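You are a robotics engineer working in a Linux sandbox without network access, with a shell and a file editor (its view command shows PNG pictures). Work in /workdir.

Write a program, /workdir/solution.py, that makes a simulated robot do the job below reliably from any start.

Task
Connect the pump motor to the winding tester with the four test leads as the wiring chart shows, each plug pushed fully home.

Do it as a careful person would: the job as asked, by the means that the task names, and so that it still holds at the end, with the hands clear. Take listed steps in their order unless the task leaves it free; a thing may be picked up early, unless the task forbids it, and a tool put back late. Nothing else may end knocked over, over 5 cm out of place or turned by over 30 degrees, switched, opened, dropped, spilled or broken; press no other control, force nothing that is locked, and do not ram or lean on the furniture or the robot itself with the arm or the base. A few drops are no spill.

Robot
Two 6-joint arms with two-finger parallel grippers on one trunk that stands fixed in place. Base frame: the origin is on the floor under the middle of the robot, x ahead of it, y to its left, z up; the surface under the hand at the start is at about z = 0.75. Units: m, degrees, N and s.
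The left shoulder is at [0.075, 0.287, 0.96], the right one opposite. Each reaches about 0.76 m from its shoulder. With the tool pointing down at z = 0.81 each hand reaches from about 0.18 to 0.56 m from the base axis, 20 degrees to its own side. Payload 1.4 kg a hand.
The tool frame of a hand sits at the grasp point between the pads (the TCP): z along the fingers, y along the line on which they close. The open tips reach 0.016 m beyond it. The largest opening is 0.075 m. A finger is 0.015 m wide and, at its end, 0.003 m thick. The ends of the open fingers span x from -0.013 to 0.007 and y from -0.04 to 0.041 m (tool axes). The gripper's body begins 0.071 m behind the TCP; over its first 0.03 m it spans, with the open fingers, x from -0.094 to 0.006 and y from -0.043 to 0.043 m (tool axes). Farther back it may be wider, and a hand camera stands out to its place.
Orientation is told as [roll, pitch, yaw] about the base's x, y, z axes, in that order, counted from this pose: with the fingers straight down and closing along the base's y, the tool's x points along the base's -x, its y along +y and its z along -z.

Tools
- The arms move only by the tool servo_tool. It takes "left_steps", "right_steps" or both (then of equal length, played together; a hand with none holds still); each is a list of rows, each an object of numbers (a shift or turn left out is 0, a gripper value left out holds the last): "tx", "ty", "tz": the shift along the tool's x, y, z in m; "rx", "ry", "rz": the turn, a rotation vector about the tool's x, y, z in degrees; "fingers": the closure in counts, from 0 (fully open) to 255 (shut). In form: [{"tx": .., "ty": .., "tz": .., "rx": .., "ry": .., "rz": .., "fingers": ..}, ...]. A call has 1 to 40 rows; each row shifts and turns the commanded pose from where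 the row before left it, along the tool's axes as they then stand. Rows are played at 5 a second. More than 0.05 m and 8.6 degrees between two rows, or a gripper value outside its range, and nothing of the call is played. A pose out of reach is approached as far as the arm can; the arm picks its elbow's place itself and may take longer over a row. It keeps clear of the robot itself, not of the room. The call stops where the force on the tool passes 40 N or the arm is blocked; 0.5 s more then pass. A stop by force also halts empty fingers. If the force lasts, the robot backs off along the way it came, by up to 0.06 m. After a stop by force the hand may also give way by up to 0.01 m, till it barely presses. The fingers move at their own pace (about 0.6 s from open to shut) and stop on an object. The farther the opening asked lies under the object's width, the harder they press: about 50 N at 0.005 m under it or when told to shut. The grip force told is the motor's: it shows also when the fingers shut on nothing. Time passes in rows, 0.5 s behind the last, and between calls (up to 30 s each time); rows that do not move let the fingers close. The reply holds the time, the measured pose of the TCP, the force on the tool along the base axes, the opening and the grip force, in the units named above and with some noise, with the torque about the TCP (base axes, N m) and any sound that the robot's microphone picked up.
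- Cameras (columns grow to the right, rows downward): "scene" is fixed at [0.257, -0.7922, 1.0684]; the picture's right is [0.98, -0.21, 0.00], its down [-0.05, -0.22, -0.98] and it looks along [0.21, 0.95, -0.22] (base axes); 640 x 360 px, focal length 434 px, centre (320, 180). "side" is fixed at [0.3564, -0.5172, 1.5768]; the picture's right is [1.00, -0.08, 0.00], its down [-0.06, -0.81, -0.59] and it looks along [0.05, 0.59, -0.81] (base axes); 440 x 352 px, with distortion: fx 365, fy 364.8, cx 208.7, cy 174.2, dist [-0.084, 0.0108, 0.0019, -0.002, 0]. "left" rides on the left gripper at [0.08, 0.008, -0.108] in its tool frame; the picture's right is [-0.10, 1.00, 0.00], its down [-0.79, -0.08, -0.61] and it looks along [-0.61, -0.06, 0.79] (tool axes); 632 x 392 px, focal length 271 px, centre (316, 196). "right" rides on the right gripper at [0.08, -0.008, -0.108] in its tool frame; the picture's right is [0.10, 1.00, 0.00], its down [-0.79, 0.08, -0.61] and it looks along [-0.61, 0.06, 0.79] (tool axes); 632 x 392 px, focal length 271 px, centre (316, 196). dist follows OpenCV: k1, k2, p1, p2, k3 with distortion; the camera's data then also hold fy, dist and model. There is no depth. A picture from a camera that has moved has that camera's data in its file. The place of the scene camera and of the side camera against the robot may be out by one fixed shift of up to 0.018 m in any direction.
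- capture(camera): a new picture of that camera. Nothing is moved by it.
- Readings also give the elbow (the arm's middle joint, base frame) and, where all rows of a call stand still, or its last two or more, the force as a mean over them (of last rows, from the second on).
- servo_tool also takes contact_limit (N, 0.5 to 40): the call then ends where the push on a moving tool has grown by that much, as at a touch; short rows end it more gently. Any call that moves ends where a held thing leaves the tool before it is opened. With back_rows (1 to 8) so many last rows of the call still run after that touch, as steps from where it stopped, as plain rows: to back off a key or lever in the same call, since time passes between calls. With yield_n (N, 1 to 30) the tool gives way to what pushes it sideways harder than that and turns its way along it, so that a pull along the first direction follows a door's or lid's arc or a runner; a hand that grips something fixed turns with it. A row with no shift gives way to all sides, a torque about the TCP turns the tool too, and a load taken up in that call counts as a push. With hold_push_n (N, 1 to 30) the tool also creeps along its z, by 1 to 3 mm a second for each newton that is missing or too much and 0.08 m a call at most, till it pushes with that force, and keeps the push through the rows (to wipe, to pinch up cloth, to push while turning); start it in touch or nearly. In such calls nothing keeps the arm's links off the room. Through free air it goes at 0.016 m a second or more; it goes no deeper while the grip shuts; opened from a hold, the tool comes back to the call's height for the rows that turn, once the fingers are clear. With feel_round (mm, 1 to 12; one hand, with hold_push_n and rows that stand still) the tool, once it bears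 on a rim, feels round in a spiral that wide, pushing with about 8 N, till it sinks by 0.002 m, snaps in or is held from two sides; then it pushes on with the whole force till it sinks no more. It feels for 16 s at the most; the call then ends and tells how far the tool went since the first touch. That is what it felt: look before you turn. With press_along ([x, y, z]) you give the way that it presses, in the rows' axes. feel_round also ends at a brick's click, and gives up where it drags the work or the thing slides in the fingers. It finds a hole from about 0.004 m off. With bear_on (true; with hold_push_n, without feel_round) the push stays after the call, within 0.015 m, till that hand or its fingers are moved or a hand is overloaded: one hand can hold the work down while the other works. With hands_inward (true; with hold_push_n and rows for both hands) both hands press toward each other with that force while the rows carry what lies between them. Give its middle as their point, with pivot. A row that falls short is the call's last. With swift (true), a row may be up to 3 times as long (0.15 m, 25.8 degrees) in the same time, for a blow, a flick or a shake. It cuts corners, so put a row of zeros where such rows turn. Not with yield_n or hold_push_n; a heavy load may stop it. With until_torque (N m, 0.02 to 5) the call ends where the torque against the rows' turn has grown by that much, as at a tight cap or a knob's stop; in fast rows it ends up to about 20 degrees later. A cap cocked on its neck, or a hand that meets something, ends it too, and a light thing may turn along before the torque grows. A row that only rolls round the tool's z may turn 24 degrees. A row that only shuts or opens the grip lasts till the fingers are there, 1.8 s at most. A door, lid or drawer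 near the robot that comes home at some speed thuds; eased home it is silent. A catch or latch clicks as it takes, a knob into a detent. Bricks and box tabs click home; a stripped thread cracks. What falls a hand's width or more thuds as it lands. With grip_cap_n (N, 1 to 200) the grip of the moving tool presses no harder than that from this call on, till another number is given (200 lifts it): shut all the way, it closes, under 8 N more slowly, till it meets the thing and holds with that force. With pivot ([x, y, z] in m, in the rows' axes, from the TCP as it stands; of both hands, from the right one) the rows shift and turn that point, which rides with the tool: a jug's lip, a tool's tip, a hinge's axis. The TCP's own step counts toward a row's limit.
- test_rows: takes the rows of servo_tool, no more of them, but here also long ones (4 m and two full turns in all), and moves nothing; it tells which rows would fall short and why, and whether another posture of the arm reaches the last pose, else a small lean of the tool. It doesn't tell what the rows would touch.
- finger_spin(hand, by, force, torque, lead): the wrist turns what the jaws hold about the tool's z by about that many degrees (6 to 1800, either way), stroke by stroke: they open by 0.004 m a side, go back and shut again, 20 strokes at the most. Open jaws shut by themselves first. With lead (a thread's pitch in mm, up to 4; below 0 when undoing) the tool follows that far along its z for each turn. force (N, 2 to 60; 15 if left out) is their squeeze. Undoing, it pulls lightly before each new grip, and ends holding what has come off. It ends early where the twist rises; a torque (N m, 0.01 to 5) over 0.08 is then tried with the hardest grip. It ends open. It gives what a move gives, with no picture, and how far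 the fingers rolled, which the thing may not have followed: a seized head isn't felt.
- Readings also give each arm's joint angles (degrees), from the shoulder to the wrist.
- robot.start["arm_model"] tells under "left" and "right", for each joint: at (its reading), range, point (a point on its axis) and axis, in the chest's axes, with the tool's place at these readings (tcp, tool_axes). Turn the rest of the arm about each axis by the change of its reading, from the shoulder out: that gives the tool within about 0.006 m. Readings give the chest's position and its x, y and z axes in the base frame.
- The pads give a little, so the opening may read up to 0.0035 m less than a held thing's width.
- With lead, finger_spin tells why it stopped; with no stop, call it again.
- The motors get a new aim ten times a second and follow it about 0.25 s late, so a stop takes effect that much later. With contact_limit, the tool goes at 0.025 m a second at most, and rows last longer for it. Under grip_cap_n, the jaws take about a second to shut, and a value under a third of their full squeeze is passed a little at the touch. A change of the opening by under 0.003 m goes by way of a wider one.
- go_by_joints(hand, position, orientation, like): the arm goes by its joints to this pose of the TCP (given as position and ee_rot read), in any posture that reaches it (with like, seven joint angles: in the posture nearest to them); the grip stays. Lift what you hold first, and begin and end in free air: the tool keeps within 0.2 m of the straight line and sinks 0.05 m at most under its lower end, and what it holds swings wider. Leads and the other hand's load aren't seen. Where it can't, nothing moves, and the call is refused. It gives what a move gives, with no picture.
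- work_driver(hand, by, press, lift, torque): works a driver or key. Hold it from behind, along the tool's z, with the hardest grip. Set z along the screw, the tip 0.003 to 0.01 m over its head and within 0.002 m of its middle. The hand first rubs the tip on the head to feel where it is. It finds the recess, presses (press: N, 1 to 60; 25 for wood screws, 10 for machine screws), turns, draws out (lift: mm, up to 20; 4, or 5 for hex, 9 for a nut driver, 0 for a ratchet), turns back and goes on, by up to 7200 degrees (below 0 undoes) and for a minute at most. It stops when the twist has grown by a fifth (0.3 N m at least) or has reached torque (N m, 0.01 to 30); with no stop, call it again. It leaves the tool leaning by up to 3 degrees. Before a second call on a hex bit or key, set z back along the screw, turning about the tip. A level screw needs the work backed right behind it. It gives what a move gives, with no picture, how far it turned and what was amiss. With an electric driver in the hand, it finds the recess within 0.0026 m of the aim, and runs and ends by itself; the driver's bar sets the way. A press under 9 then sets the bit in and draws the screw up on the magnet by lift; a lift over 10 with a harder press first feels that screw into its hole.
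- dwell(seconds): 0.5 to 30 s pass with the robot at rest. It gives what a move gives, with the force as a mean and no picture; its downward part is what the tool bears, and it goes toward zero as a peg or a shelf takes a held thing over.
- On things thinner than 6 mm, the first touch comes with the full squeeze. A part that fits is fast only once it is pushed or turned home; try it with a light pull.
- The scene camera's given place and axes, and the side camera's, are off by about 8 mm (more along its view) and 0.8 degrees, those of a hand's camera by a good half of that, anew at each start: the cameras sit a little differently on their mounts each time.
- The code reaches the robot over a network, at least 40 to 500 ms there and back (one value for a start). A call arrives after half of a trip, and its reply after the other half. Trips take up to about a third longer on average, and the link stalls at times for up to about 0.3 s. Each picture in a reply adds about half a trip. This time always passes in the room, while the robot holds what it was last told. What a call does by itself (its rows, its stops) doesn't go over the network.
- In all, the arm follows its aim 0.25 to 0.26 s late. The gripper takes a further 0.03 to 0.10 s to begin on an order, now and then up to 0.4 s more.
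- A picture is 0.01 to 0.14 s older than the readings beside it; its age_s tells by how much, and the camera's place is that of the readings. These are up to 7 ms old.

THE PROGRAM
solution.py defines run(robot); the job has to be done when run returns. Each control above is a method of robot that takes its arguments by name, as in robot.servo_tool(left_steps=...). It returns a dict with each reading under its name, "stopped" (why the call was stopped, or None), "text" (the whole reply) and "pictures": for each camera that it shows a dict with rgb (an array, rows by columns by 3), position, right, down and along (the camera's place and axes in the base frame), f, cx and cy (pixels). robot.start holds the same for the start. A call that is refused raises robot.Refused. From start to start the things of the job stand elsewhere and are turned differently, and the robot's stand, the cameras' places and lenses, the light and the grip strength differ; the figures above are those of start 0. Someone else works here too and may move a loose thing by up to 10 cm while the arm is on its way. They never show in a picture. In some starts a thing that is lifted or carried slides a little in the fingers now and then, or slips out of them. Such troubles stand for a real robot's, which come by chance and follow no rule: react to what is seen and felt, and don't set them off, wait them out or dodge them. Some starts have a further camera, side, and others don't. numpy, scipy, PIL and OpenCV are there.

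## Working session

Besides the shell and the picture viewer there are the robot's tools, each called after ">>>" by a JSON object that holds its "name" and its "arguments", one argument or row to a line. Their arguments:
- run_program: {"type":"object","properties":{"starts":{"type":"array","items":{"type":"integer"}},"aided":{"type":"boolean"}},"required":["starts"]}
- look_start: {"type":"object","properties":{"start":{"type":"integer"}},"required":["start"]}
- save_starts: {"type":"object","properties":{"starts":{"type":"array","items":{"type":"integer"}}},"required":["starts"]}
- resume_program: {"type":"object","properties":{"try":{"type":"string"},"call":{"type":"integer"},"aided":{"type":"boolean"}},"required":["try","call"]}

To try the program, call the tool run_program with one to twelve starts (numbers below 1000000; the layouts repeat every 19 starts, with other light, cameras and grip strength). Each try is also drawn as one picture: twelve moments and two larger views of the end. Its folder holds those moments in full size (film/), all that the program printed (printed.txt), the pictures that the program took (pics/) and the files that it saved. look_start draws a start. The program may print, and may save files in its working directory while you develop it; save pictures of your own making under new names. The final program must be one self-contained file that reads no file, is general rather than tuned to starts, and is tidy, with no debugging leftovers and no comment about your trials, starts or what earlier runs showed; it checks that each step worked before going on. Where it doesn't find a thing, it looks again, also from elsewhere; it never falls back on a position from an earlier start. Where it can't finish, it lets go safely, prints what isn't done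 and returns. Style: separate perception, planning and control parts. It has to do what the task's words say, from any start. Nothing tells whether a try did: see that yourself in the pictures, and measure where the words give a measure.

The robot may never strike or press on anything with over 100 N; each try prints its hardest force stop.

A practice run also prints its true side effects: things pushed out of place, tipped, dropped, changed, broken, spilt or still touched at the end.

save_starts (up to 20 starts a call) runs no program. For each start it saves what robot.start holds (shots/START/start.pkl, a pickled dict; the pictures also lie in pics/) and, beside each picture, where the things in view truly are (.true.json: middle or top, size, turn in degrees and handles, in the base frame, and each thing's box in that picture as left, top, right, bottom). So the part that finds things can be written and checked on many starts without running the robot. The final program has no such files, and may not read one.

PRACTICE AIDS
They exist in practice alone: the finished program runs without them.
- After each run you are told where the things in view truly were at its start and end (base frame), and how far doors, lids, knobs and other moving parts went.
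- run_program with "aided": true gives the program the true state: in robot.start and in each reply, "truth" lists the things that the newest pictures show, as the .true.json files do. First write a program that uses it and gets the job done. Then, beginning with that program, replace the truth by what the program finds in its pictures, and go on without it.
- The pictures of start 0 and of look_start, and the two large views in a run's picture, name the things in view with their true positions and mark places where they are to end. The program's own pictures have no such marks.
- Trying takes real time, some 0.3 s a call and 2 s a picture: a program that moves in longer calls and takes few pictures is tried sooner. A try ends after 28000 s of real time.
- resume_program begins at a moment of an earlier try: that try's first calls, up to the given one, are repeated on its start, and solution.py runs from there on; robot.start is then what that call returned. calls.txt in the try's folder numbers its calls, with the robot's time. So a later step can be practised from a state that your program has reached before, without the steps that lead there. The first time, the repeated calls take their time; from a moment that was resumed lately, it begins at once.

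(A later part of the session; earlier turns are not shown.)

```bash
cd /workdir; cat parts/job.py
```

```text
# ======================================================================================
# The job
# ======================================================================================

# A plug in a hand, with its pose in the tool's frame as it was gripped and as it was last seen.
Hold = namedtuple("Hold", "hand end gripped pose")


class Job:
    """Finds the devices and the leads, and puts the plugs in one by one."""

    # Poses of the left hand (camera's side, tilt, x, y, z); the right hand takes their mirror images.
    REST = (180, 0, 0.29, 0.34, 1.0)
    SURVEY = [(180, -8, 0.42, 0.14, 1.0), (125, 0, 0.43, 0.14, 0.94), (235, 0, 0.40, 0.16, 0.95),
              (180, -35, 0.46, 0.15, 0.93), (180, -55, 0.47, 0.16, 0.91)]
    WIDER_SURVEY = [(180, -8, 0.40, 0.28, 1.0), (150, -15, 0.36, 0.2, 1.0), (210, -15, 0.36, 0.2, 1.0)]
    LOOKOUTS = [(180, -4, 0.32, 0.13, 0.97), (180, 0, 0.33, 0.32, 0.97), (125, 0, 0.42, 0.16, 0.96),
                (250, 10, 0.42, 0.2, 0.98), (180, -8, 0.41, 0.14, 1.0), (180, 0, 0.33, 0.52, 0.97)]
    MIDDLE_LOOKOUT = (180, -4, 0.33, 0.02, 0.97)

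    LIGHT_PUSH, HARD_PUSHES, PULL = 11, (17, 23, 28), 16
    LIGHT_GRIP, FULL_GRIP = 9, 200

    def __init__(self, robot):
        self.arms = Arms(robot)
        self.calibration, self.room = self.arms.calibration, self.arms.room
        self.panels = {name: Panel(name) for name in SOCKETS}
        self.layout = None
        self.holds = []
        self.drift = {}
        self.home = set()
        self.tried, self.fetched = [], []
        self.covers = None
        self.repeats = Counter()

    @property
    def hold(self):
        """What was picked up last."""
        return self.holds[-1]

    # ---- Looking

    def look_with_both(self, pose):
        self.arms.travel({hand: mirrored(hand, *pose) for hand in HANDS}, gap=FULL_GAP)
        return {hand: self.arms.look(hand) for hand in HANDS}

    def sight_plate(self, hand, picture, name):
        """Looks for a plate in a picture and measures it for the calibration."""
        panel = self.panels[name]
        if name in self.calibration.places:
            guess, score = panel.search(picture, self.calibration.device(name), (0.04, 0.04), range(-8, 9, 4))
        else:
            guess = frame(np.eye(3), [0.55, 0.0, TABLE + PLATE_HEIGHT[name]])
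            guess, score = panel.search(picture, guess, (0.12, 0.42), range(-24, 25, 4))
        found = panel.align(picture, guess) if score > 0.42 else None
        trace("plate", hand, name, score, found and found[2])
        if found and found[2] > 0.86:
            self.calibration.add_plate(hand, self.arms.joints(hand), name, *found[:2])

    def survey(self):
        """Finds both devices and calibrates the arms on them."""
        pictures = []
        for pose in self.SURVEY + self.WIDER_SURVEY:
            if pose in self.WIDER_SURVEY and len(self.calibration.places) == len(SOCKETS):
                break
            pictures.append(self.look_with_both(pose))
            for hand, name in itertools.product(HANDS, SOCKETS):
                self.sight_plate(hand, pictures[-1][hand], name)
            self.calibration.fit()
        pictures.append(self.look_with_both(self.LOOKOUTS[0]))
        for hand in HANDS:
            tips = find_fingertips([pair[hand] for pair in pictures], self.calibration.mounts[hand])
            if tips:
                self.calibration.add_tips(hand, *tips)
        self.calibration.fit()
        trace("survey", self.calibration.places, self.calibration.arms, list(self.calibration.tips))
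        return len(self.calibration.places) == len(SOCKETS)

    def true_tool(self, hand):
        """The tool's pose, with the drift from the calibration that the last sight of a plate has shown."""
        return self.drift.get(hand, np.eye(4)) @ self.arms.tool(hand)

    def anchored_look(self, hand, device):
        """A picture whose camera is placed by the plate in it, if the plate can be made out."""
        picture = self.arms.look(hand)
        calibrated, plate = picture.pose, self.calibration.device(device)
        picture.pose = self.drift.get(hand, np.eye(4)) @ calibrated
        found = self.panels[device].align(picture, plate)
        if found and found[2] > 0.8:
            in_camera, information, _ = found
            if hand not in self.drift:
                self.calibration.add_plate(hand, self.arms.joints(hand), device, in_camera, information)
            picture.anchor(plate, in_camera, information)
            self.drift[hand] = picture.pose @ inverse(calibrated)
        trace("anchor", hand, device, found and found[2], 1000 * untwist(inverse(plate) @ self.drift.get(hand, np.eye(4)) @ plate))
        return picture

    def read_table(self, pictures):
        """The loose plugs and the cables that these pictures show."""
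        plugs = {colour: [] for colour in WIRING}
        for colour, own in plugs.items():
            found = [f for picture in pictures for f in find_plugs(picture, colour, *BENCH)]
            for plug, score in sorted(found, key=lambda f: -f[1]):
                middle = plug_middle(plug)
                free = all(box_distance(middle, *box) > 0.003 for box in self.room.boxes(None))
                if free and score > 0.9 and all(np.linalg.norm(middle - plug_middle(known)) > 0.014 for known in own):
                    own.append(plug)
                    trace("loose", colour, plug[:3, 3], azimuth(plug[:3, 2]), score)
        cables = {colour: np.vstack([find_cables(picture, colour, own) for picture in pictures])
                  for colour, own in plugs.items()}
        return Layout(plugs, cables)

    def next_step(self):
        """Looks over the table, from more places if need be, for a way to go on with the next open end.
        An end that has given much trouble waits for the others."""
        ends = sorted(self.open_ends(), key=lambda end: sum(step.end == end for step in self.tried + 2 * self.fetched) // 7)
        pictures = []
        for pose in self.LOOKOUTS if ends else ():
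            pictures += self.look_with_both(pose).values()
            self.layout = self.read_table(pictures)
            if self.covers is None:
                self.covers = set().union(*map(find_covers, pictures))
            step = plan_step(self.room, self.layout, ends[0], self.tried)
            if step and step.cost < FETCH_COST:
                return step
        strands = {colour: find_strands(pictures, colour) for colour in WIRING}
        for end in ends:
            step = cheapest([plan_step(self.room, self.layout, end, self.tried),
                             plan_fetch(self.room, strands, end, self.fetched)])
            if step:
                return step
        return None

    def open_ends(self):
        return [end for end in ENDS if end not in self.room.plugged]

    def is_loose(self, colour):
        return all(end[0] != colour for end in self.room.plugged)

    def find_again(self, hand, colour, plug):
        place = plug_middle(plug)
        found = [f for f, _ in find_plugs(self.arms.look(hand), colour, place - 0.06, place + 0.06)]
        if not found:
            raise Setback("the plug is not where it was")
        return min(found, key=lambda f: np.linalg.norm(plug_middle(f) - place))

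    def locate(self):
        """The held plug's pose as both hands' cameras see it against the plate, the poorer agreement, and
        whether a cable passes under it."""
        hand, end, _, pose = self.hold
        width = self.arms.held_width(hand)
        if not is_plug(width):
            raise Setback("the plug has slipped out")
        pictures = [self.anchored_look(seeing, end[1]) for seeing in (hand, OTHER[hand])]
        plug, seen = fit_held_plug(pictures, end[0], self.true_tool(hand) @ pose, width)
        trace("locate", width, "tip", 1000 * (apply(plug, PIN * Z) - self.room.socket(*end)), "dir", plug[:3, 2], "seen", seen.ravel(), "moved", 1000 * untwist(inverse(self.true_tool(hand) @ pose) @ plug))
        overlay(pictures, plug)
        if seen[:, 1].max() < 0.55:
            raise Setback("the plug cannot be made out in the fingers")
        return plug, seen[seen[:, 0] > 0.1, 1].min(initial=1.0), is_crossed(pictures, plug, self.room.socket(*end))

    def see_hold(self):
        """Takes note of how the plug sits in the fingers, which must be much as it was gripped.
        Tells whether a cable passes under it."""
        plug, agreement, crossed = self.locate()
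        pose = between_fingers(inverse(self.true_tool(self.hold.hand)) @ plug)
        slide = (inverse(self.hold.gripped) @ pose)[:3, 3]
        trace("hold", 1000 * slide, agreement, crossed)
        if agreement < 0.5 or np.abs(slide - 0.001 * Y).max() > 0.0055:
            raise Setback("the plug has slid in the fingers")
        self.holds[-1] = self.hold._replace(pose=frame(self.hold.gripped[:3, :3], pose[:3, 3]))
        return crossed

    def pin_tip(self):
        """Where the held plug's pin ends, from the mouth of its socket."""
        return apply(self.locate()[0], PIN * Z) - self.room.socket(*self.hold.end)

    def plug_height(self, picture, end):
        """How far a plug stands out of its socket: infinite if it is not there, None if the view is blocked."""
        socket = self.room.socket(*end)
        plug, [(visible, agreement)] = fit_plug([picture], end[0], standing_plug(socket, 0.0), STANDING)
        trace("seat", end, 1000 * (plug[:3, 3] - socket), plug[:3, 2], visible, agreement)
        overlay([picture], plug)
        if visible < 0.5:
            return None
        return plug[2, 3] - socket[2] if agreement > 0.75 else np.inf

    # ---- Handling

    def rest(self, hand):
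        self.arms.travel({hand: mirrored(hand, *self.REST)})

    def pick(self, step):
        """Grips a lying plug and lifts it."""
        arms, hand, plug = self.arms, step.hand, step.plug
        self.tried.append(step)
        trace("STEP", step.cost, step.end, step.hand, step.plug[:3, 3], azimuth(step.plug[:3, 2]), step.grasp, step.spot is not None and (step.spot[:3, 3], azimuth(step.spot[:3, 2])))
        if not self.holds:
            self.rest(OTHER[hand])
        arms.travel({hand: shifted(grasp_pose(plug, *step.grasp)[0], 0.035 * Z)}, gap=PICK_GAP)
        plug = self.find_again(hand, step.end[0], plug)
        trace("hover", 1000 * (plug - step.plug)[:3, 3], angle_between(plug[:3, 2], step.plug[:3, 2]))
        if np.linalg.norm(plug_middle(plug) - plug_middle(step.plug)) > 0.014 or \
                angle_between(plug[:3, 2], step.plug[:3, 2]) > 15:
            raise Setback("the plug has been moved")
        tool, in_hand = grasp_pose(plug, *step.grasp)
        arms.settle(hand, shifted(tool, 0.018 * Z), 0.0012)
        height = arms.lower(hand, tool, 0.0065)
        trace("touch", 1000 * (arms.tool(hand) - tool)[:3, 3])
        if height > 0.008:
            raise Setback("a finger came down on something")
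        arms.grip(hand, 0.0)
        if not is_plug(arms.held_width(hand)):
            arms.grip(hand, PICK_GAP)
            raise Setback("the grip is not on the plug")
        self.holds.append(Hold(hand, step.end, in_hand, in_hand))
        if not arms.nudge(hand, 0.045 * Z) or not is_plug(arms.held_width(hand)):
            raise Setback("the plug did not come up")

    def fetch(self, step):
        """Takes a lead by its cable, lightly enough for it to slip if it is caught, and lays it in the open."""
        arms, hand = self.arms, step.hand
        self.fetched.append(step)
        self.tried = [earlier for earlier in self.tried if earlier.end[0] != step.end[0]]
        trace("FETCH", step.cost, step.end, hand, plug_middle(step.plug), step.plug[:3, 2], step.tool[:3, 2], step.gap)
        self.rest(OTHER[hand])
        arms.travel({hand: shifted(step.tool, 0.05 * Z)}, gap=step.gap)
        arms.settle(hand, shifted(step.tool, 0.02 * Z), 0.0012)
        overlay([arms.look(hand)], step.plug)
        arms.lower(hand, step.tool, 0.004)
        arms.grip(hand, 0.0, grip_cap_n=self.LIGHT_GRIP)
        trace("fetching", 1000 * (arms.tool(hand) - step.tool)[:3, 3], arms.gap(hand))
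        in_hand = inverse(step.tool) @ step.plug
        self.holds.append(Hold(hand, step.end, in_hand, in_hand))
        arms.nudge(hand, 0.05 * Z)
        overlay([arms.look(hand)], arms.tool(hand) @ in_hand)
        self.lay_down()

    def lay_down(self, wanted=()):
        """Lays the held plug on the table, in one of the wanted spots if the hand can reach it."""
        arms, (hand, end, gripped, _) = self.arms, self.hold
        costs, spots = plan_spots(self.room, self.layout, end, arms.tool(hand) @ gripped)
        costs, spots = np.r_[np.full(len(wanted), -9.0), costs], np.array([*wanted, *spots])
        index = best(costs + laying_costs(self.room, hand, gripped, spots))
        if index is None:
            raise Setback("there is no place to lay the plug")
        tool = spots[index] @ inverse(gripped)
        arms.travel({hand: shifted(tool, 0.03 * Z)}, carrying=True)
        height = arms.lower(hand, tool, 0.002)
        trace("laid", height)
        self.release(PICK_GAP)
        arms.nudge(hand, 0.05 * Z)

    def release(self, gap):
        self.arms.grip(self.holds.pop().hand, gap, grip_cap_n=self.FULL_GRIP)

    def draw(self, hand, reach, height=0.11):
        """The pose in which a hand holds its plug over the bench, so far to its own side."""
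        return plan_carry(self.room, hand, self.arms.tool(hand), [0.35, SIDE[hand] * reach, TABLE + height])

    def uncover(self, under, over):
        """Draws a lead off the one that it lies across, and lays it down to the side. If they are woven
        together, the other hand draws the lower one the other way, and keeps it."""
        arms, outer = self.arms, "left" if self.layout.cables[over][:, 1].mean() > 0 else "right"
        inner, side = OTHER[outer], SIDE[outer]
        self.repeats[under, over] += 1
        step = plan_grip(self.room, self.layout, outer, over, self.tried)
        trace("UNTANGLE", under, over, outer, (over, under) in self.covers)
        if not step:
            raise Setback("the upper lead cannot be gripped")
        self.pick(step)
        arms.travel({outer: self.draw(outer, side * step.plug[1, 3] + 0.38)}, carrying=True)
        if (over, under) in self.covers:
            arms.travel({inner: mirrored(inner, *self.MIDDLE_LOOKOUT)}, gap=FULL_GAP)
            self.layout = self.read_table([arms.look(inner)])
            step = plan_grip(self.room, self.layout, inner, under, self.tried)
            if step:
                self.pick(step)
        for reach in (0.6, 0.76):
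            arms.travel({hold.hand: self.draw(outer, reach) if hold.hand == outer else self.draw(inner, reach - 0.4, 0.15)
                         for hold in self.holds}, carrying=True)
        self.covers -= {(under, over), (over, under)}
        self.holds.reverse()
        self.lay_down(lying_plug([0.41, side * 0.32, LYING], np.array([-105.0, -90, -75]) * side))
        self.rest(outer)

    def heading_for(self, hand, in_hand, end):
        cost, toward = plan_insertion(self.room, hand, in_hand, end)
        if not np.isfinite(cost):
            raise Setback("the plug sits badly in the fingers")
        return toward

    def come_near(self, hand, in_hand, end, **options):
        """Brings a hand in front of a socket and the other one to watch it; returns the fingers' heading."""
        arms, watcher, socket = self.arms, OTHER[hand], self.room.socket(*end)
        toward = self.heading_for(hand, in_hand, end)
        home = upright(in_hand, socket, toward)
        arms.travel({hand: standoff(home)}, **options)
        view = plan_view(self.room, watcher, socket, toward + 110 * SIDE[watcher],
                         (self.calibration.joints(hand, shifted(home, PIN * Z))[0], HELD_GAP))
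        if view is not None:
            arms.travel({watcher: view}, gap=SHUT_GAP)
        self.drift = {}
        return toward

    def push(self, rot, force):
        """Pushes the held plug down; tells whether it has snapped home."""
        arms, hand = self.arms, self.hold.hand
        snaps, start = arms.snaps, arms.tool(hand)
        arms.push(hand, frame(rot, arms.tool(hand)[:3, 3] - 0.003 * Z), self.hold.pose[:3, 3], force)
        trace("pushed", force, arms.snaps > snaps, 1000 * (arms.tool(hand) - start)[:3, 3], np.degrees(Rotation.from_matrix(arms.tool(hand)[:3, :3] @ rot.T).as_rotvec()), arms.reading.get(hand + "_mean force"))
        return arms.snaps > snaps

    def ease(self, tool):
        self.arms.push(self.hold.hand, tool, self.hold.pose[:3, 3], 0.0)
        trace("eased", 1000 * (self.arms.tool(self.hold.hand) - tool)[:3, 3], self.arms.reading.get(self.hold.hand + "_mean force"))

    def try_hole(self, mouth):
        """Dips the pin to the tool's pose `mouth` and leans on it; returns where its tip has got to."""
        hand, drift = self.hold.hand, dict(self.drift)
        self.arms.line(hand, shifted(mouth, -0.005 * Z), 0.004, bearing=True)
        trace("dipped", 1000 * (self.arms.tool(hand) - mouth)[:3, 3])
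        if self.push(mouth[:3, :3], self.LIGHT_PUSH):
            return -PIN * Z
        self.drift[hand] = shifted(drift.get(hand, np.eye(4)), Arms.FLEX * self.LIGHT_PUSH)
        tip = self.pin_tip()
        self.drift = drift
        return tip

    def push_home(self, mouth, forces=HARD_PUSHES):
        """Pushes the plug, whose pin is in its hole, harder until it has snapped in and bears on the plate,
        and eases off."""
        snaps = self.arms.snaps
        for force in forces:
            self.push(mouth[:3, :3], force)
            if self.arms.reading["stopped"] or self.arms.snaps > snaps and force >= self.HARD_PUSHES[1]:
                break
        self.ease(shifted(mouth, -PIN * Z))
        return self.arms.snaps > snaps

    def sweep(self, mouth):
        """Draws the pin along the plate, across the socket, to take a cable away from there."""
        hand, end, _, _ = self.hold
        first, last = SWEEPS[self.repeats["sweep", end] % len(SWEEPS)]
        self.repeats["sweep", end] += 1
        trace("SWEEP", first, last)
        for place in ((0, 0, 0.022), (*first, 0.022), (*first, 0.0), (*last, 0.0), (*last, 0.005)):
            goal = shifted(mouth, self.calibration.device(end[1])[:3, :3] @ place)
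            self.arms.nudge(hand, (goal - self.arms.tool(hand))[:3, 3])
            trace("swept", 1000 * (self.arms.tool(hand) - mouth)[:3, 3])

    def plug_in(self, toward, crossed):
        """Clears the socket of cables and tries the pin where its hole is likeliest until it goes in.
        Tells whether it has snapped home."""
        arms, (hand, end, _, _) = self.arms, self.hold
        socket, search = self.room.socket(*end), HoleSearch(toward)

        def over(height):
            tool = upright(self.hold.pose, socket + np.r_[search.aim(), PIN + height], toward)
            return inverse(self.drift.get(hand, np.eye(4))) @ tool

        def hover(height):
            arms.settle(hand, over(height))
            return self.see_hold()

        hover(0.022)
        toward = self.heading_for(hand, self.hold.pose, end)
        crossed = crossed or hover(0.006)
        for _ in SWEEPS:
            if crossed:
                self.sweep(over(0.0))
                crossed = hover(0.006)
        for _ in range(5):
            arms.settle(hand, over(0.003), 0.0004)
            astray = (arms.tool(hand) - over(0.0))[:3, 3]
            trace("ready", 1000 * search.aim(), 1000 * astray)
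            mouth, snaps = shifted(arms.tool(hand), -astray[2] * Z), arms.snaps
            tip = self.try_hole(mouth)
            if arms.snaps > snaps:
                self.push_home(mouth, self.HARD_PUSHES[:2])
                return True
            if tip[2] < -0.0042 and np.linalg.norm(tip[:2]) < 0.006:
                trace("CAUGHT", 1000 * tip)
                if self.push_home(mouth):
                    return True
                tip = self.pin_tip()
                if tip[2] < -0.6 * PIN and np.linalg.norm(tip[:2]) < 0.0035:
                    return False
            trace("MISSED", 1000 * tip)
            self.ease(shifted(mouth, 0.003 * Z))
            search.missed(search.aim() + astray[:2])
            hover(0.006)
        raise Setback("the pin does not find its hole")

    def let_go(self, snapped):
        """Opens the fingers around a plug that stands in its socket, draws them back and sees that it is home."""
        arms, (hand, end, _, _) = self.arms, self.hold
        self.room.plugged.add(end)
        self.release(FREE_GAP)
        back = -unit(arms.tool(hand)[:3, 2] * [1, 1, 0])
        arms.nudge(hand, 0.035 * back + 0.004 * Z)
        arms.nudge(hand, 0.04 * back + 0.04 * Z)
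        height = self.plug_height(self.anchored_look(OTHER[hand], end[1]), end)
        self.calibration.fit()
        if not (snapped if height is None else height < PROUD):
            raise Setback("the plug is not home")
        self.home.add(end)
        trace("HOME", end)

    def insert(self, toward, crossed=False):
        """Puts the held plug in the socket that the hand has come near."""
        arms, (hand, end, _, _) = self.arms, self.hold
        try:
            snapped = self.plug_in(toward, crossed)
        except Setback:
            if not is_plug(arms.gap(hand)):
                self.room.plugged.add(end)
                self.release(FREE_GAP)
            arms.nudge(hand, 0.02 * Z)
            arms.nudge(hand, 0.01 * Z - 0.05 * heading(toward))
            raise
        self.let_go(snapped)

    def reseat(self, end):
        """Grips a plug that stands in its socket anew and pushes it home. If that has not helped before,
        a cable may be caught under it, so it is pulled out and put in again."""
        arms, socket = self.arms, self.room.socket(*end)
        self.repeats[end] += 1
        hand = min(HANDS, key=lambda hand: plan_insertion(self.room, hand, USUAL_HOLD, end)[0])
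        toward = self.come_near(hand, USUAL_HOLD, end, gap=PICK_GAP)
        pictures = [self.anchored_look(seeing, end[1]) for seeing in (hand, OTHER[hand])]
        plug, seen = fit_plug(pictures, end[0], standing_plug(socket + 0.004 * Z, 0.0), STANDING)
        trace("reseat", 1000 * (plug[:3, 3] - socket), plug[:3, 2], seen.ravel())
        overlay(pictures, plug)
        if seen[:, 1].max() < 0.7:
            self.room.plugged.remove(end)
            raise Setback("the plug is out of its socket")
        if seen[:, 1].min() > 0.8 and plug[2, 3] - socket[2] < PROUD / 2:
            self.home.add(end)
            return
        tool = inverse(self.drift.get(hand, np.eye(4))) @ upright(USUAL_HOLD, plug[:3, 3], toward)
        arms.settle(hand, shifted(tool, -0.03 * tool[:3, 2]), 0.0015)
        arms.settle(hand, tool, 0.0015)
        arms.grip(hand, 0.0)
        self.holds.append(Hold(hand, end, USUAL_HOLD, USUAL_HOLD))
        mouth = shifted(arms.tool(hand), (socket[2] + PIN - plug[2, 3]) * Z)
        gripped = is_plug(arms.held_width(hand))
        if gripped and self.repeats[end] > 1:
            arms.push(hand, mouth, USUAL_HOLD[:3, 3], -self.PULL)
            trace("PULLED", 1000 * (arms.tool(hand) - mouth)[:3, 3])
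            self.ease(shifted(mouth, 0.022 * Z))
            self.room.plugged.remove(end)
            self.insert(toward, crossed=True)
        else:
            self.let_go(gripped and self.push_home(mouth, (self.LIGHT_PUSH, *self.HARD_PUSHES)))

    def withdraw(self):
        """Lays down what the hands still hold, and brings them to rest."""
        arms = self.arms
        while self.holds:
            hand = self.hold.hand
            if len(self.holds) == 1:
                self.rest(OTHER[hand])
            self.repeats["laying"] += 1
            if arms.held_width(hand) > 0.002 and self.repeats["laying"] <= 3:
                self.lay_down()
            else:
                self.release(PICK_GAP)
            self.repeats["laying"] = 0
        for hand in sorted(HANDS, key=lambda hand: -SIDE[hand] * arms.tool(hand)[1, 3]):
            if arms.tool(hand)[2, 3] < TABLE + 0.03:
                arms.nudge(hand, 0.05 * Z)
            self.rest(hand)

    def inspect(self):
        """Looks at all plugs that were put in, and takes back those that are not home any more."""
        for device, hand in (("motor", "left"), ("tester", "right")):
            unsure = [end for end in self.home if end[1] == device]
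            for around in (180, 140, 220):
                view = unsure and plan_view(self.room, hand, self.calibration.device(device)[:3, 3], around,
                                            self.arms.state(OTHER[hand]))
                if unsure and view is not None:
                    self.arms.travel({hand: view}, gap=SHUT_GAP)
                    self.drift = {}
                    picture = self.anchored_look(hand, device)
                    heights = {end: self.plug_height(picture, end) for end in unsure}
                    unsure = [end for end, height in heights.items() if height is None or height > PROUD]
            self.home -= set(unsure)
            self.rest(hand)

    def carry_out(self, step):
        """Does a step, or first what has to come before it."""
        colour = step.end[0]
        covering = [over for under, over in sorted(self.covers) if under == colour and self.is_loose(under)
                    and self.is_loose(over) and self.repeats[under, over] < 2]
        if isinstance(step, Fetch):
            self.fetch(step)
        elif covering:
            self.uncover(colour, covering[0])
        else:
            later = [end for end in ENDS[4:] if end[0] != colour and self.is_loose(end[0])]
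            step = plan_clearing(self.room, self.layout, later, self.tried) or step
            self.pick(step)
            if step.spot is not None:
                self.lay_down([step.spot])
        if self.holds:
            hand, end, gripped, _ = self.hold
            self.insert(self.come_near(hand, gripped, end, carrying=True))

    def work(self):
        """Goes on until all plugs are home or nothing more can be done."""
        for _ in range(40):
            try:
                self.withdraw()
                if len(self.home) == len(ENDS):
                    self.inspect()
                    if len(self.home) == len(ENDS):
                        return
                proud = [end for end in ENDS if end in self.room.plugged - self.home and self.repeats[end] < 4]
                step = None if proud else self.next_step()
                if proud:
                    self.reseat(proud[0])
                elif step:
                    self.carry_out(step)
                else:
                    return
            except (Setback, self.arms.robot.Refused) as setback:
                trace("SETBACK", setback)


def run(robot):
    job = Job(robot)
    try:
        if job.survey():
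            job.work()
        job.withdraw()
    except (Setback, robot.Refused) as setback:
        print("Gave up:", setback)
    for colour, device in ENDS:
        if (colour, device) not in job.home:
            print(f"Not done: the {colour} lead is not plugged home in {WIRING[colour][device]} on the {device}.")
```

```bash
cd /workdir; cat parts/plan.py
```

```text
# ======================================================================================
# Planning
# ======================================================================================

PICK_GAP, HELD_GAP, FREE_GAP, SHUT_GAP = 0.030, 0.0135, 0.024, 0.002
GRIP_BACK = 0.013
USUAL_TILT = 33.0
HOVER = 0.01

# Short spans first, so that a finished lead hardly ever hangs low over an empty socket.
ENDS = [("red", "motor"), ("red", "tester"), ("yellow", "motor"), ("yellow", "tester"),
        ("blue", "tester"), ("blue", "motor"), ("green", "tester"), ("green", "motor")]

Layout = namedtuple("Layout", "plugs cables")
Step = namedtuple("Step", "cost end hand plug grasp spot")
Fetch = namedtuple("Fetch", "cost end hand plug tool gap")
FETCH_COST = 15.0

# Strokes (x, y from a socket, in its plate's frame) with which a pin takes a cable out of the way.
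SWEEPS = [((0.012, 0.0), (-0.055, 0.0)), ((0.004, 0.014), (-0.03, -0.018)),
          ((0.004, -0.014), (-0.03, 0.018)), ((-0.014, 0.0), (0.013, 0.0))]


def best(cost):
    """The index of the least cost, or None if all are infinite."""
    return int(np.argmin(cost)) if np.isfinite(cost).any() else None


def shortfall(value, wanted, least):
    """A cost that grows from 0 at the wanted value to 1 at the least one and is infinite below."""
    return np.where(value < least, np.inf, np.clip((wanted - value) / (wanted - least), 0, 1) ** 2)


def combinations(*values):
    return np.array(list(itertools.product(*values)), float).T


def hand_points(gap):
    """Points on a gripper, and spheres (x, y, z, radius) around its motor and camera."""
    points = []
    for z in (0.0165, 0.010, 0.0, -0.011, -0.022, -0.034, -0.05, -0.071):
        back, front, thickness = (np.interp(-z, -FINGER[:, 0], FINGER[:, i]) for i in (1, 2, 3))
        points += [[x, side * (gap / 2 + thickness), z, 0.0] for side in (-1, 1)
                   for x in np.linspace(back, front, 2 + int((front - back) / 0.025))]
    points += [[x, y, z, 0.0] for x in (-0.094, -0.043, 0.008) for y in (-0.05, 0, 0.05) for z in (-0.1, -0.071)]
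    return np.array(points + [[-0.044, 0, -0.12, 0.036], [-0.044, 0, -0.165, 0.045], [0.087, 0, -0.117, 0.022],
                              [0.055, 0, -0.115, 0.012], [0.025, 0, -0.115, 0.012]])


def hand_spheres(gap):
    """Spheres that enclose a gripper; the first four are at its fingertips."""
    fingers = [[x, side * (gap / 2 + y), z, radius] for x, y, z, radius in (
        (-0.002, 0.002, 0.005, 0.013), (-0.012, 0.003, -0.018, 0.021), (-0.015, 0.008, -0.05, 0.028),
        (-0.06, 0.008, -0.06, 0.032)) for side in (-1, 1)]
    body = [[x, y, -0.083, 0.034] for x in (-0.068, -0.02) for y in (-0.025, 0.025)]
    return np.vstack([fingers, body, hand_points(gap)[-5:]])


def box_distance(points, pose, low, high):
    beyond = np.abs(apply(inverse(pose), points) - np.add(low, high) / 2) - np.subtract(high, low) / 2
    return np.linalg.norm(np.maximum(beyond, 0), axis=-1) + np.minimum(beyond.max(-1), 0)


class Room:
    """What the arms have to keep clear of, and the poses that they can take in it."""

    def __init__(self, calibration):
        self.calibration = calibration
        self.plugged = set()

    def socket(self, colour, device):
        """Where a plug's face is once it is home."""
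        index = SOCKETS[device].index(WIRING[colour][device])
        return apply(self.calibration.device(device), [0.0, SOCKET_Y[index], SEAT])

    def from_slack(self, places):
        """How far places are from the gap between the devices, where the slack of the finished leads
        hangs; it reaches about as far as 1."""
        gap = np.mean([place[:2] for place in self.calibration.places.values()], 0)
        return np.linalg.norm(places[..., :2] - gap, axis=-1) / 0.103

    def boxes(self, working_at):
        """The obstacles. The arcs of the plugged leads count too, except for a hand that works at a socket."""
        boxes = [(np.eye(4), *STAND_BOX)]
        for name in self.calibration.places:
            boxes += [(self.calibration.device(name), *box) for box in DEVICE_BOXES[name] + [CHART_BOX]]
        sockets = np.array([self.socket(*end) for end in self.plugged if end != working_at])
        boxes += [(np.eye(4), socket - [0.008, 0.008, 0.0], socket + [0.008, 0.008, 0.05]) for socket in sockets]
        if len(sockets) and not working_at:
            boxes.append((np.eye(4), sockets.min(0) - [0.015, 0.03, 0.0], sockets.max(0) + [0.03, 0.03, 0.075]))
        return boxes

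    def spheres(self, hand, q, on_hand):
        """Centres and radii for the arm and for these spheres of its hand."""
        calibration = self.calibration
        tool, joints, _ = calibration.kinematics[hand].chain(calibration.true_joints(hand, q))
        links = [joints[..., i, :] + share * (joints[..., i + 1, :] - joints[..., i, :])
                 for i in (1, 2) for share in (0.25, 0.5, 0.75, 1.0)] + [joints[..., 4, :]]
        centres = np.concatenate([apply(tool, on_hand[:, :3]), np.stack(links, -2)], -2)
        return centres + calibration.arms[hand][12:15], np.r_[on_hand[:, 3], [0.05] * 8, 0.04]

    def clearances(self, hand, q, gap, other=None, working_at=None):
        """The arm's distance from the table, from what stands on it, and from the other arm, which is
        given by its joints and its gap."""
        centres, radii = self.spheres(hand, q, hand_points(gap))
        table = (centres[..., 2] - radii).min(-1) - TABLE
        things = np.min([(box_distance(centres, *box) - radii).min(-1) for box in self.boxes(working_at)], 0)
        if other is None:
            return table, things, np.ones_like(table)
        centres, radii = self.spheres(hand, q, hand_spheres(gap))
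        others, sizes = self.spheres(OTHER[hand], other[0], hand_spheres(other[1]))
        apart = np.linalg.norm(centres[..., None, :] - others, axis=-1) - radii[:, None] - sizes
        return table, things, apart.min((-1, -2))

    def strain(self, hand, tools, gap, height=(0.0, -1.0), distance=(0.009, 0.002), other=None, working_at=None):
        """A cost for each tool pose: how near it takes the arm to its limits and to obstacles. `height` and
        `distance` are the wanted and the least clearance from the table and from what stands on it."""
        q, margin = self.calibration.joints(hand, tools)
        cost = shortfall(margin, 9.0, 2.0)
        within = np.isfinite(cost)
        if within.any():
            table, things, arm = self.clearances(hand, q[within], gap, other, working_at)
            cost[within] += shortfall(table, *height) + shortfall(things, *distance) + shortfall(arm, 0.05, 0.025)
        return cost

    def route(self, hand, start, goal, gap, other, carrying):
        """Joint waypoints from start to goal: straight if that is clear, else by raised detours.
        What is carried stays over the table."""
        ends = np.array([start, goal])
        places = self.calibration.tool(hand, ends)[:, :3, 3]
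        at_ends = np.array(self.clearances(hand, ends, gap, other)) - 0.002

        def cost(a, b):
            q = np.linspace(a, b, 3 + int(np.abs(b - a).max() / 4))
            path = self.calibration.tool(hand, q)[:, :3, 3]
            away = np.linalg.norm(path[:, None] - places, axis=-1)
            wanted = np.minimum((at_ends[:, None] + 0.25 * np.maximum(away - 0.02, 0)).min(-1), [[0.05], [0.03], [0.04]])
            lack = np.maximum(wanted - self.clearances(hand, q, gap, other), 0)
            overhang = carrying * max(min(0.33, places[:, 0].min()) - path[:, 0].min(), 0.0)
            blocked = (lack > np.maximum(0.6 * wanted, 0.002)).any()
            return np.abs(b - a).max() + 1e4 * lack.max(1).sum() + 2e3 * overhang + 1e6 * blocked

        options = [(cost(start, goal), [goal])]
        if options[0][0] > np.abs(goal - start).max() + 20:
            back, aside, up = combinations((0, 0.06, 0.12), (0, 0.08), (0, 0.05, 0.11, 0.18))
            detours = []
            for q in (start, (start + goal) / 2, goal):
                tools = shifted(self.calibration.tool(hand, q), np.c_[-back, aside * SIDE[hand], up])
                vias, margin = self.calibration.joints(hand, tools)
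                detours += [(cost(start, via), cost(via, goal), via) for via in vias[margin > 1.0]]
            options += [(out + home + 10, [via, goal]) for out, home, via in detours]
            firsts = sorted(detours, key=lambda d: d[0] + 0.05 * d[1])[:5]
            lasts = sorted(detours, key=lambda d: d[1] + 0.05 * d[0])[:5]
            options += [(a[0] + cost(a[2], b[2]) + b[1] + 20, [a[2], b[2], goal]) for a in firsts for b in lasts]
        price, waypoints = min(options, key=lambda option: option[0])
        return waypoints if price < 1e6 else None


def mirrored(hand, toward, tilt, x, y, z):
    """A pose that is told for the left hand, or its mirror image for the right one."""
    return frame(hand_rotation(toward * SIDE[hand], tilt), [x, y * SIDE[hand], z])


def grasp_pose(plug, tilt, lean=0.0, skew=0.0):
    """The tool's pose with its open fingers on the table astride a lying plug, and the
    plug's pose in the tool's frame once they have shut."""
    toward = azimuth(plug[..., :3, 2]) + skew
    rot = hand_rotation(toward, tilt, lean)
    along = heading(toward)
    corners = PAD_END @ np.swapaxes(rot, -1, -2)
    up = -hand_rotation(toward, 0.0, lean)[..., :, 2]
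    middle = plug_middle(plug)
    rise = (TABLE - corners[..., 2].min(-1) - middle[..., 2]) / up[..., 2]
    ahead = np.einsum("...ij,...j->...i", corners, along).max(-1)
    tool = frame(rot, middle + up * rise[..., None] + along * (BODY / 2 - GRIP_BACK - ahead)[..., None])
    pin = along * np.sign(np.sum(along * plug[..., :3, 2], -1, keepdims=True))
    return tool, inverse(tool) @ frame(np.stack([np.cross(up, pin), up, pin], -1), middle + pin * BODY / 2)


def hold_at(tilt):
    return grasp_pose(lying_plug([0.0, 0.0, LYING], 0.0), tilt)[1]


USUAL_HOLD = hold_at(USUAL_TILT)


def clutter(layout, but=None):
    """Places (x, y) of all that lies on the table, but for one plug."""
    on_plug = [[x, 0.0, z] for x in (-0.005, 0.005) for z in np.arange(-BODY - RELIEF, PIN, 0.003)]
    plugs = [apply(plug, on_plug)[:, :2] for own in layout.plugs.values() for plug in own
             if but is None or np.linalg.norm(plug_middle(plug) - plug_middle(but)) > 0.01]
    return np.vstack(plugs + list(layout.cables.values()))


def crowding(plugs, places, along, across):
    """How many of the places lie within these ranges along and to either side of each lying plug."""
    offsets = places - plugs[..., None, :2, 3]
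    ahead = np.sum(offsets * plugs[..., None, :2, 2], -1)
    aside = np.abs(np.sum(offsets * plugs[..., None, :2, 0], -1))
    return ((along[0] < ahead) & (ahead < along[1]) & (across[0] < aside) & (aside < across[1])).sum(-1)


def grasp_costs(room, hand, tools):
    return room.strain(hand, tools, PICK_GAP) + room.strain(hand, shifted(tools, 0.05 * Z), PICK_GAP)


def direct_grasps(room, hand, plug):
    """Grasps (tilt, lean, skew) after which the plug can be put in, with their costs."""
    tilt, lean, skew = grasps = combinations((27, 30, 33), (-10, 0, 10), (-16, -8, 0, 8, 16))
    cost = ((tilt - USUAL_TILT) / 7) ** 2 + (lean / 10) ** 2 + (skew / 14) ** 2
    cost += shortfall(37 - tilt - np.abs(lean) / 2, 2, 0) + grasp_costs(room, hand, grasp_pose(plug, *grasps)[0])
    return cost, grasps.T


def carrying_grasps(room, hand, plug):
    """Any grasps (tilt, lean, skew) by which the plug can be moved on the table, with their costs."""
    tilt, _, skew = grasps = combinations((-30, -15, 0, 15, 30), (0,), (-15, 0, 15, 165, 180, 195))
    cost = ((tilt - 15) / 40) ** 2 + (wrap(2 * skew) / 35) ** 2
    return cost + grasp_costs(room, hand, grasp_pose(plug, *grasps)[0]), grasps.T


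def upright(in_hand, face, toward):
    """The tool's pose that stands the held plug's face at this place, the fingers pointing `toward`."""
    down = in_hand[..., :3, 2]
    ahead = unit(Z - down * down[..., 2:])
    rot = turn(Z, toward) @ np.stack([ahead, np.cross(ahead, down), -down], -2)
    return frame(rot, face - np.einsum("...ij,...j->...i", rot, in_hand[..., :3, 3]))


def standoff(home):
    """The pose in front of and above a socket, from which the hand comes and to which it leaves."""
    return shifted(home, 0.045 * Z - 0.05 * unit(home[..., :3, 2] * [1, 1, 0]))


def plan_insertion(room, hand, in_hand, end):
    """The cost and the heading of the best way for this hand to put a plug in."""
    swing = np.arange(-45.0, 46.0, 5.0)
    toward = azimuth(room.calibration.device(end[1])[:3, 0]) + swing
    home = upright(in_hand, room.socket(*end), toward)
    cost = (swing / 45) ** 2 + room.strain(hand, home, FREE_GAP, (0.03, 0.014), working_at=end)
    for tools in (shifted(home, (PIN + HOVER) * Z), standoff(home)):
        cost += room.strain(hand, tools, FREE_GAP, working_at=end)
    return cost.min(), toward[cost.argmin()]


def insertion_cost(room, hand, end):
    """The cost for this hand to put a plug in, counting in that the plug may swing a little in the fingers."""
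    swung = [plan_insertion(room, hand, hold_at(USUAL_TILT + swing), end)[0] for swing in (-7, 7)]
    return plan_insertion(room, hand, USUAL_HOLD, end)[0] + min(max(swung), 8) / 2


def plan_spots(room, layout, end, plug):
    """The best places to lay a plug down so that a hand can then take it and put it in, with their costs."""
    x, y, degrees = combinations(np.arange(0.33, 0.46, 0.03), np.arange(-0.2, 0.21, 0.04), range(0, 360, 20))
    spots = lying_plug(np.c_[x, y, np.full_like(x, LYING)] + heading(degrees) * BODY / 2, degrees)
    cost = np.full(len(spots), np.inf)
    for hand in HANDS:
        taking = insertion_cost(room, hand, end)
        if np.isfinite(taking):
            ease = [room.strain(hand, grasp_pose(spots, USUAL_TILT, 0.0, skew)[0], PICK_GAP, distance=(0.03, 0.01))
                    for skew in (-12, 12)]
            cost = np.minimum(cost, taking + 2 * np.max(ease, 0))
    colour = end[0]
    lead = np.vstack([layout.cables[colour], plug[None, :2, 3]]).mean(0)
    cost += (angle_between(spots[:, :2, 2], spots[:, :2, 3] - lead) / 90) ** 2 + shortfall(x, 0.37, 0.3)
    cost += (wrap(degrees - azimuth(plug[:3, 2])) / 120) ** 2 + 4 * np.linalg.norm(spots[:, :2, 3] - plug[:2, 3], axis=1)
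    cost += 3 * shortfall(room.from_slack(plug_middle(spots)), 1.5, 1.1)
    cost += np.minimum(0.3 * crowding(spots, clutter(layout, plug), (-0.06, 0.03), (-1, 0.035)), 4)
    order = np.argsort(cost)[:120]
    return cost[order], spots[order]


def laying_costs(room, hand, in_hand, spots):
    """The cost of laying down at each spot a plug that is held in each of these ways."""
    tools = spots @ inverse(in_hand)[..., None, :, :]
    return grasp_costs(room, hand, tools.reshape(-1, 4, 4)).reshape(tools.shape[:-2])


def cheapest(steps):
    return min((step for step in steps if step and np.isfinite(step.cost)), key=lambda step: step.cost, default=None)


def tries_at(place, colour, tried):
    return sum(step.end[0] == colour and np.linalg.norm(step.plug[:3, 3] - place) < 0.028 for step in tried)


def trouble(layout, colour, plug, tried):
    """A cost for what lies where the fingers come down beside a plug, and for earlier tries at it."""
    crowded = min(0.5 * crowding(plug, clutter(layout, plug), (-0.04, -0.006), (0.009, 0.021)), 3)
    return crowded + tries_at(plug[:3, 3], colour, tried) ** 4


def inserting_steps(room, layout, end, plug, tried, hands=HANDS):
    """For each hand, its best way to take a plug and put it in."""
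    for hand in hands:
        cost, grasps = direct_grasps(room, hand, plug)
        again = sum(step[1:3] == (end, hand) and step.spot is None for step in tried)
        yield Step(cost.min() + insertion_cost(room, hand, end) + trouble(layout, end[0], plug, tried) + again,
                   end, hand, plug, grasps[cost.argmin()], None)


def moving_steps(room, layout, end, plug, tried):
    """For each hand, its best way to take a plug and lay it where it can be put in from."""
    spot_costs, spots = plan_spots(room, layout, end, plug)
    for hand in HANDS:
        cost, grasps = carrying_grasps(room, hand, plug)
        few = np.argsort(cost)[:6]
        if np.isfinite(cost[few[0]]):
            cost = cost[few, None] + laying_costs(room, hand, grasp_pose(plug, *grasps[few].T)[1], spots) + spot_costs
            grasp, spot = np.unravel_index(cost.argmin(), cost.shape)
            again = sum(step[1:3] == (end, hand) and step.spot is not None for step in tried)
            yield Step(3 + cost.min() + trouble(layout, end[0], plug, tried) + 2 * again,
                       end, hand, plug, grasps[few[grasp]], spots[spot])


def plan_step(room, layout, end, tried):
    """The best next step toward one end of a lead: to put a loose plug in, or first to lay it elsewhere.
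    What has been tried costs more. Returns None if no hand can grip a plug of this colour."""
    return cheapest(step for plug in layout.plugs[end[0]] for steps in (inserting_steps, moving_steps)
                    for step in steps(room, layout, end, plug, tried))


def plan_clearing(room, layout, ends, tried):
    """A step that takes a plug for one of these ends from where the slack of a finished lead will hang."""
    return cheapest(step for end in ends for plug in layout.plugs[end[0]] if room.from_slack(plug_middle(plug)) < 1
                    and sum(earlier.end[0] == end[0] for earlier in tried) < 3
                    for step in moving_steps(room, layout, end, plug, tried))


def plan_grip(room, layout, hand, colour, tried):
    """The best way for this hand to take hold of a lead, if it can be so as to put the plug in later."""
    end, steps = (colour, "motor" if hand == "left" else "tester"), []
    for plug in layout.plugs[colour]:
        cost, grasps = carrying_grasps(room, hand, plug)
        steps.append(Step(5 + cost.min() + trouble(layout, colour, plug, tried), end, hand, plug,
                          grasps[cost.argmin()], None))
        steps += inserting_steps(room, layout, end, plug, tried, [hand])
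    return cheapest(steps)


def loose_part(room, strands, end):
    """The points of a lead that lie clear of the devices and of its plugged end, and how far each is from a
    loose plug. If no plug shows, it is taken to be beyond the point that is farthest from the other socket."""
    other = next(other for other in ENDS if other[0] == end[0] and other != end)
    offsets = strands[:, :3] - room.socket(*other)
    arc = (np.linalg.norm(offsets[:, :2], axis=1) < 0.06) & (offsets[:, 2] > 0.03) & (other in room.plugged)
    keep = ~arc & (np.min([box_distance(strands[:, :3], *box) for box in room.boxes(end)], 0) > 0.003)
    strands, offsets = strands[keep], offsets[keep]
    plugs = strands[strands[:, 3] > 0.0048]
    if not len(plugs):
        plugs = strands[np.argsort(np.linalg.norm(offsets, axis=1))[-1:]]
    return strands, cKDTree(plugs[:, :3]).query(strands[:, :3])[0]


def strand_grasps(point, radius, along, own, others):
    """Tool poses with the fingers astride a lead at this point, their gap, and a cost for each: for a
    crooked or shallow grip, and for other strands under or between the fingers."""
    gap = 2 * radius + 0.013
    toward, tilt, lean, depth = combinations(range(0, 360, 15), range(-30, 61, 15), (-20, 0, 20), (0.003, 0.008))
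    rots = hand_rotation(toward, tilt, lean)
    room_below = point[2] - TABLE - np.abs(np.sin(np.radians(lean))) * gap / 2
    depth = np.minimum(depth, room_below / -rots[:, 2, 2])
    across, ahead = np.abs(along @ rots)[:, 1:].T
    cost = (across / 0.2) ** 2 + shortfall(1 - ahead, 0.6, 0.38) + shortfall(depth, 0.008, 0.0005)
    cost += (tilt / 60) ** 2 + (lean / 25) ** 2
    few = np.argsort(cost)[:min(60, (cost < 4).sum())]
    tools = frame(rots[few], point + rots[few, :, 2] * depth[few, None] - rots[few] @ [0.0015, 0.0, 0.016])
    cost = cost[few]
    for strands, nearest in ((own, radius + 0.004), (others, 0.0)):
        x, y, z = np.moveaxis(apply(inverse(tools), strands[np.linalg.norm(strands - point, axis=1) < 0.06]), -1, 0)
        hit = (0.5 * z - 0.018 < x) & (x < 0.011) & (z < 0.02) & (nearest <= np.abs(y)) & (np.abs(y) < gap / 2 + 0.007)
        cost = cost + np.minimum(0.4 * hit.sum(-1), 4)
    return tools, gap, cost


def plan_fetch(room, strands, end, fetched):
    """The best way to take a lead whose plug cannot be picked up as it lies: by the cable near that plug,
    or by the plug however it stands. The piece that is gripped then counts as a plug to be laid down."""
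    own, from_plug = loose_part(room, strands[end[0]], end)
    others = np.vstack([points[:, :3] for colour, points in strands.items() if colour != end[0]])
    spaced = np.unique(np.round(own[:, :3] / 0.01), axis=0, return_index=True)[1]
    remote = [25 * from_plug[i] + 2 * tries_at(own[i, :3], end[0], fetched) for i in spaced]
    options = []
    for penalty, (*point, radius) in sorted(zip(remote, own[spaced].tolist()))[:70]:
        point = np.array(point)
        along = direction_at(own, point)
        if along is None or radius > 0.0085:
            continue
        tools, gap, costs = strand_grasps(point, radius, along, own[:, :3], others)
        for hand in HANDS if len(tools) else ():
            cost = costs + sum(room.strain(hand, shifted(tools, up * Z), gap, (0.0, -0.002), (0.005, 0.001), working_at=end)
                               for up in (0.0, 0.05))
            tool = tools[cost.argmin()]
            up = unit(along * (along @ tool[:3, 2]) - tool[:3, 2])
            piece = frame(np.stack([np.cross(up, along), up, along], -1), point + along * BODY / 2)
            options.append(Fetch(FETCH_COST + penalty + cost.min(), end, hand, piece, tool, gap))
    return cheapest(options)


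def plan_carry(room, hand, tool, place):
    """The pose at this place for which a tool has to turn least."""
    yaw, roll, pitch = combinations(range(-90, 91, 15), range(-75, 76, 15), (-30, 0, 30))
    spins = turn(X, roll) @ turn(Y, pitch) @ turn(Z, yaw)
    tools = frame(spins @ tool[:3, :3], place)
    return tools[np.argmin(Rotation.from_matrix(spins).magnitude() + room.strain(hand, tools, HELD_GAP, (0.06, 0.03)))]


def plan_view(room, hand, socket, around, other):
    """A pose from which this hand's camera sees a socket from about this direction, past the plugs and
    the other arm; None if there is none."""
    distance, swing, elevation, roll, beside = combinations(
        (0.17, 0.2, 0.24, 0.28), (-30, -15, 0, 15, 30), (26, 34, 42, 52), range(-180, 180, 20), (-24, 0, 24))
    back = heading(around + swing) * np.cos(np.radians(elevation))[:, None] + Z * np.sin(np.radians(elevation))[:, None]
    right = unit(np.cross(back, Z))
    rot = np.stack([right, np.cross(right, back), -back], -1) @ turn(Z, roll) @ turn(Y, beside) @ turn(X, -20.0)
    target = socket + 0.015 * Z
    tools = frame(rot, target + back * distance[:, None]) @ inverse(room.calibration.mount(hand))
    cost = 12 * distance + (swing / 30) ** 2 + ((elevation - 30) / 20) ** 2 + (beside / 60) ** 2
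    cost += 2 * room.strain(hand, tools, SHUT_GAP, (0.07, 0.04), (0.04, 0.022), other)
    centres, radii = room.spheres(OTHER[hand], other[0], hand_spheres(other[1])[4:])
    plugs = [room.socket(*end) + height * Z for end in room.plugged for height in (0.006, 0.018, 0.03, 0.042)]
    for centre, radius in list(zip(centres, radii - 0.008)) + [(centre, 0.008) for centre in plugs]:
        if np.linalg.norm((centre - socket)[:2]) > 0.01:
            clear = np.linalg.norm(np.cross(back, centre - target), axis=-1) - radius
            cost += 2 * np.clip(1 - clear / 0.012, 0, 1) * (back @ (centre - target) > 0)
    index = best(cost)
    return None if index is None else tools[index]


class HoleSearch:
    """Where a hole may be, as an offset from where it is seen, given where the pin has missed it."""

    def __init__(self, toward):
        self.places = combinations(*[np.linspace(-0.005, 0.005, 41)] * 2).T
        likeliest = -0.0005 * heading(toward)[:2]
        self.chances = (1 + np.sum((self.places - likeliest) ** 2, 1) / 0.0014 ** 2) ** -2.5

    def missed(self, place):
        self.chances *= 1 - 0.85 * np.exp(-(np.linalg.norm(self.places - place, axis=1) / 0.0011) ** 4)

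    def aim(self):
        return self.places[blur(self.chances.reshape(41, 41), 2.5).argmax()]
```

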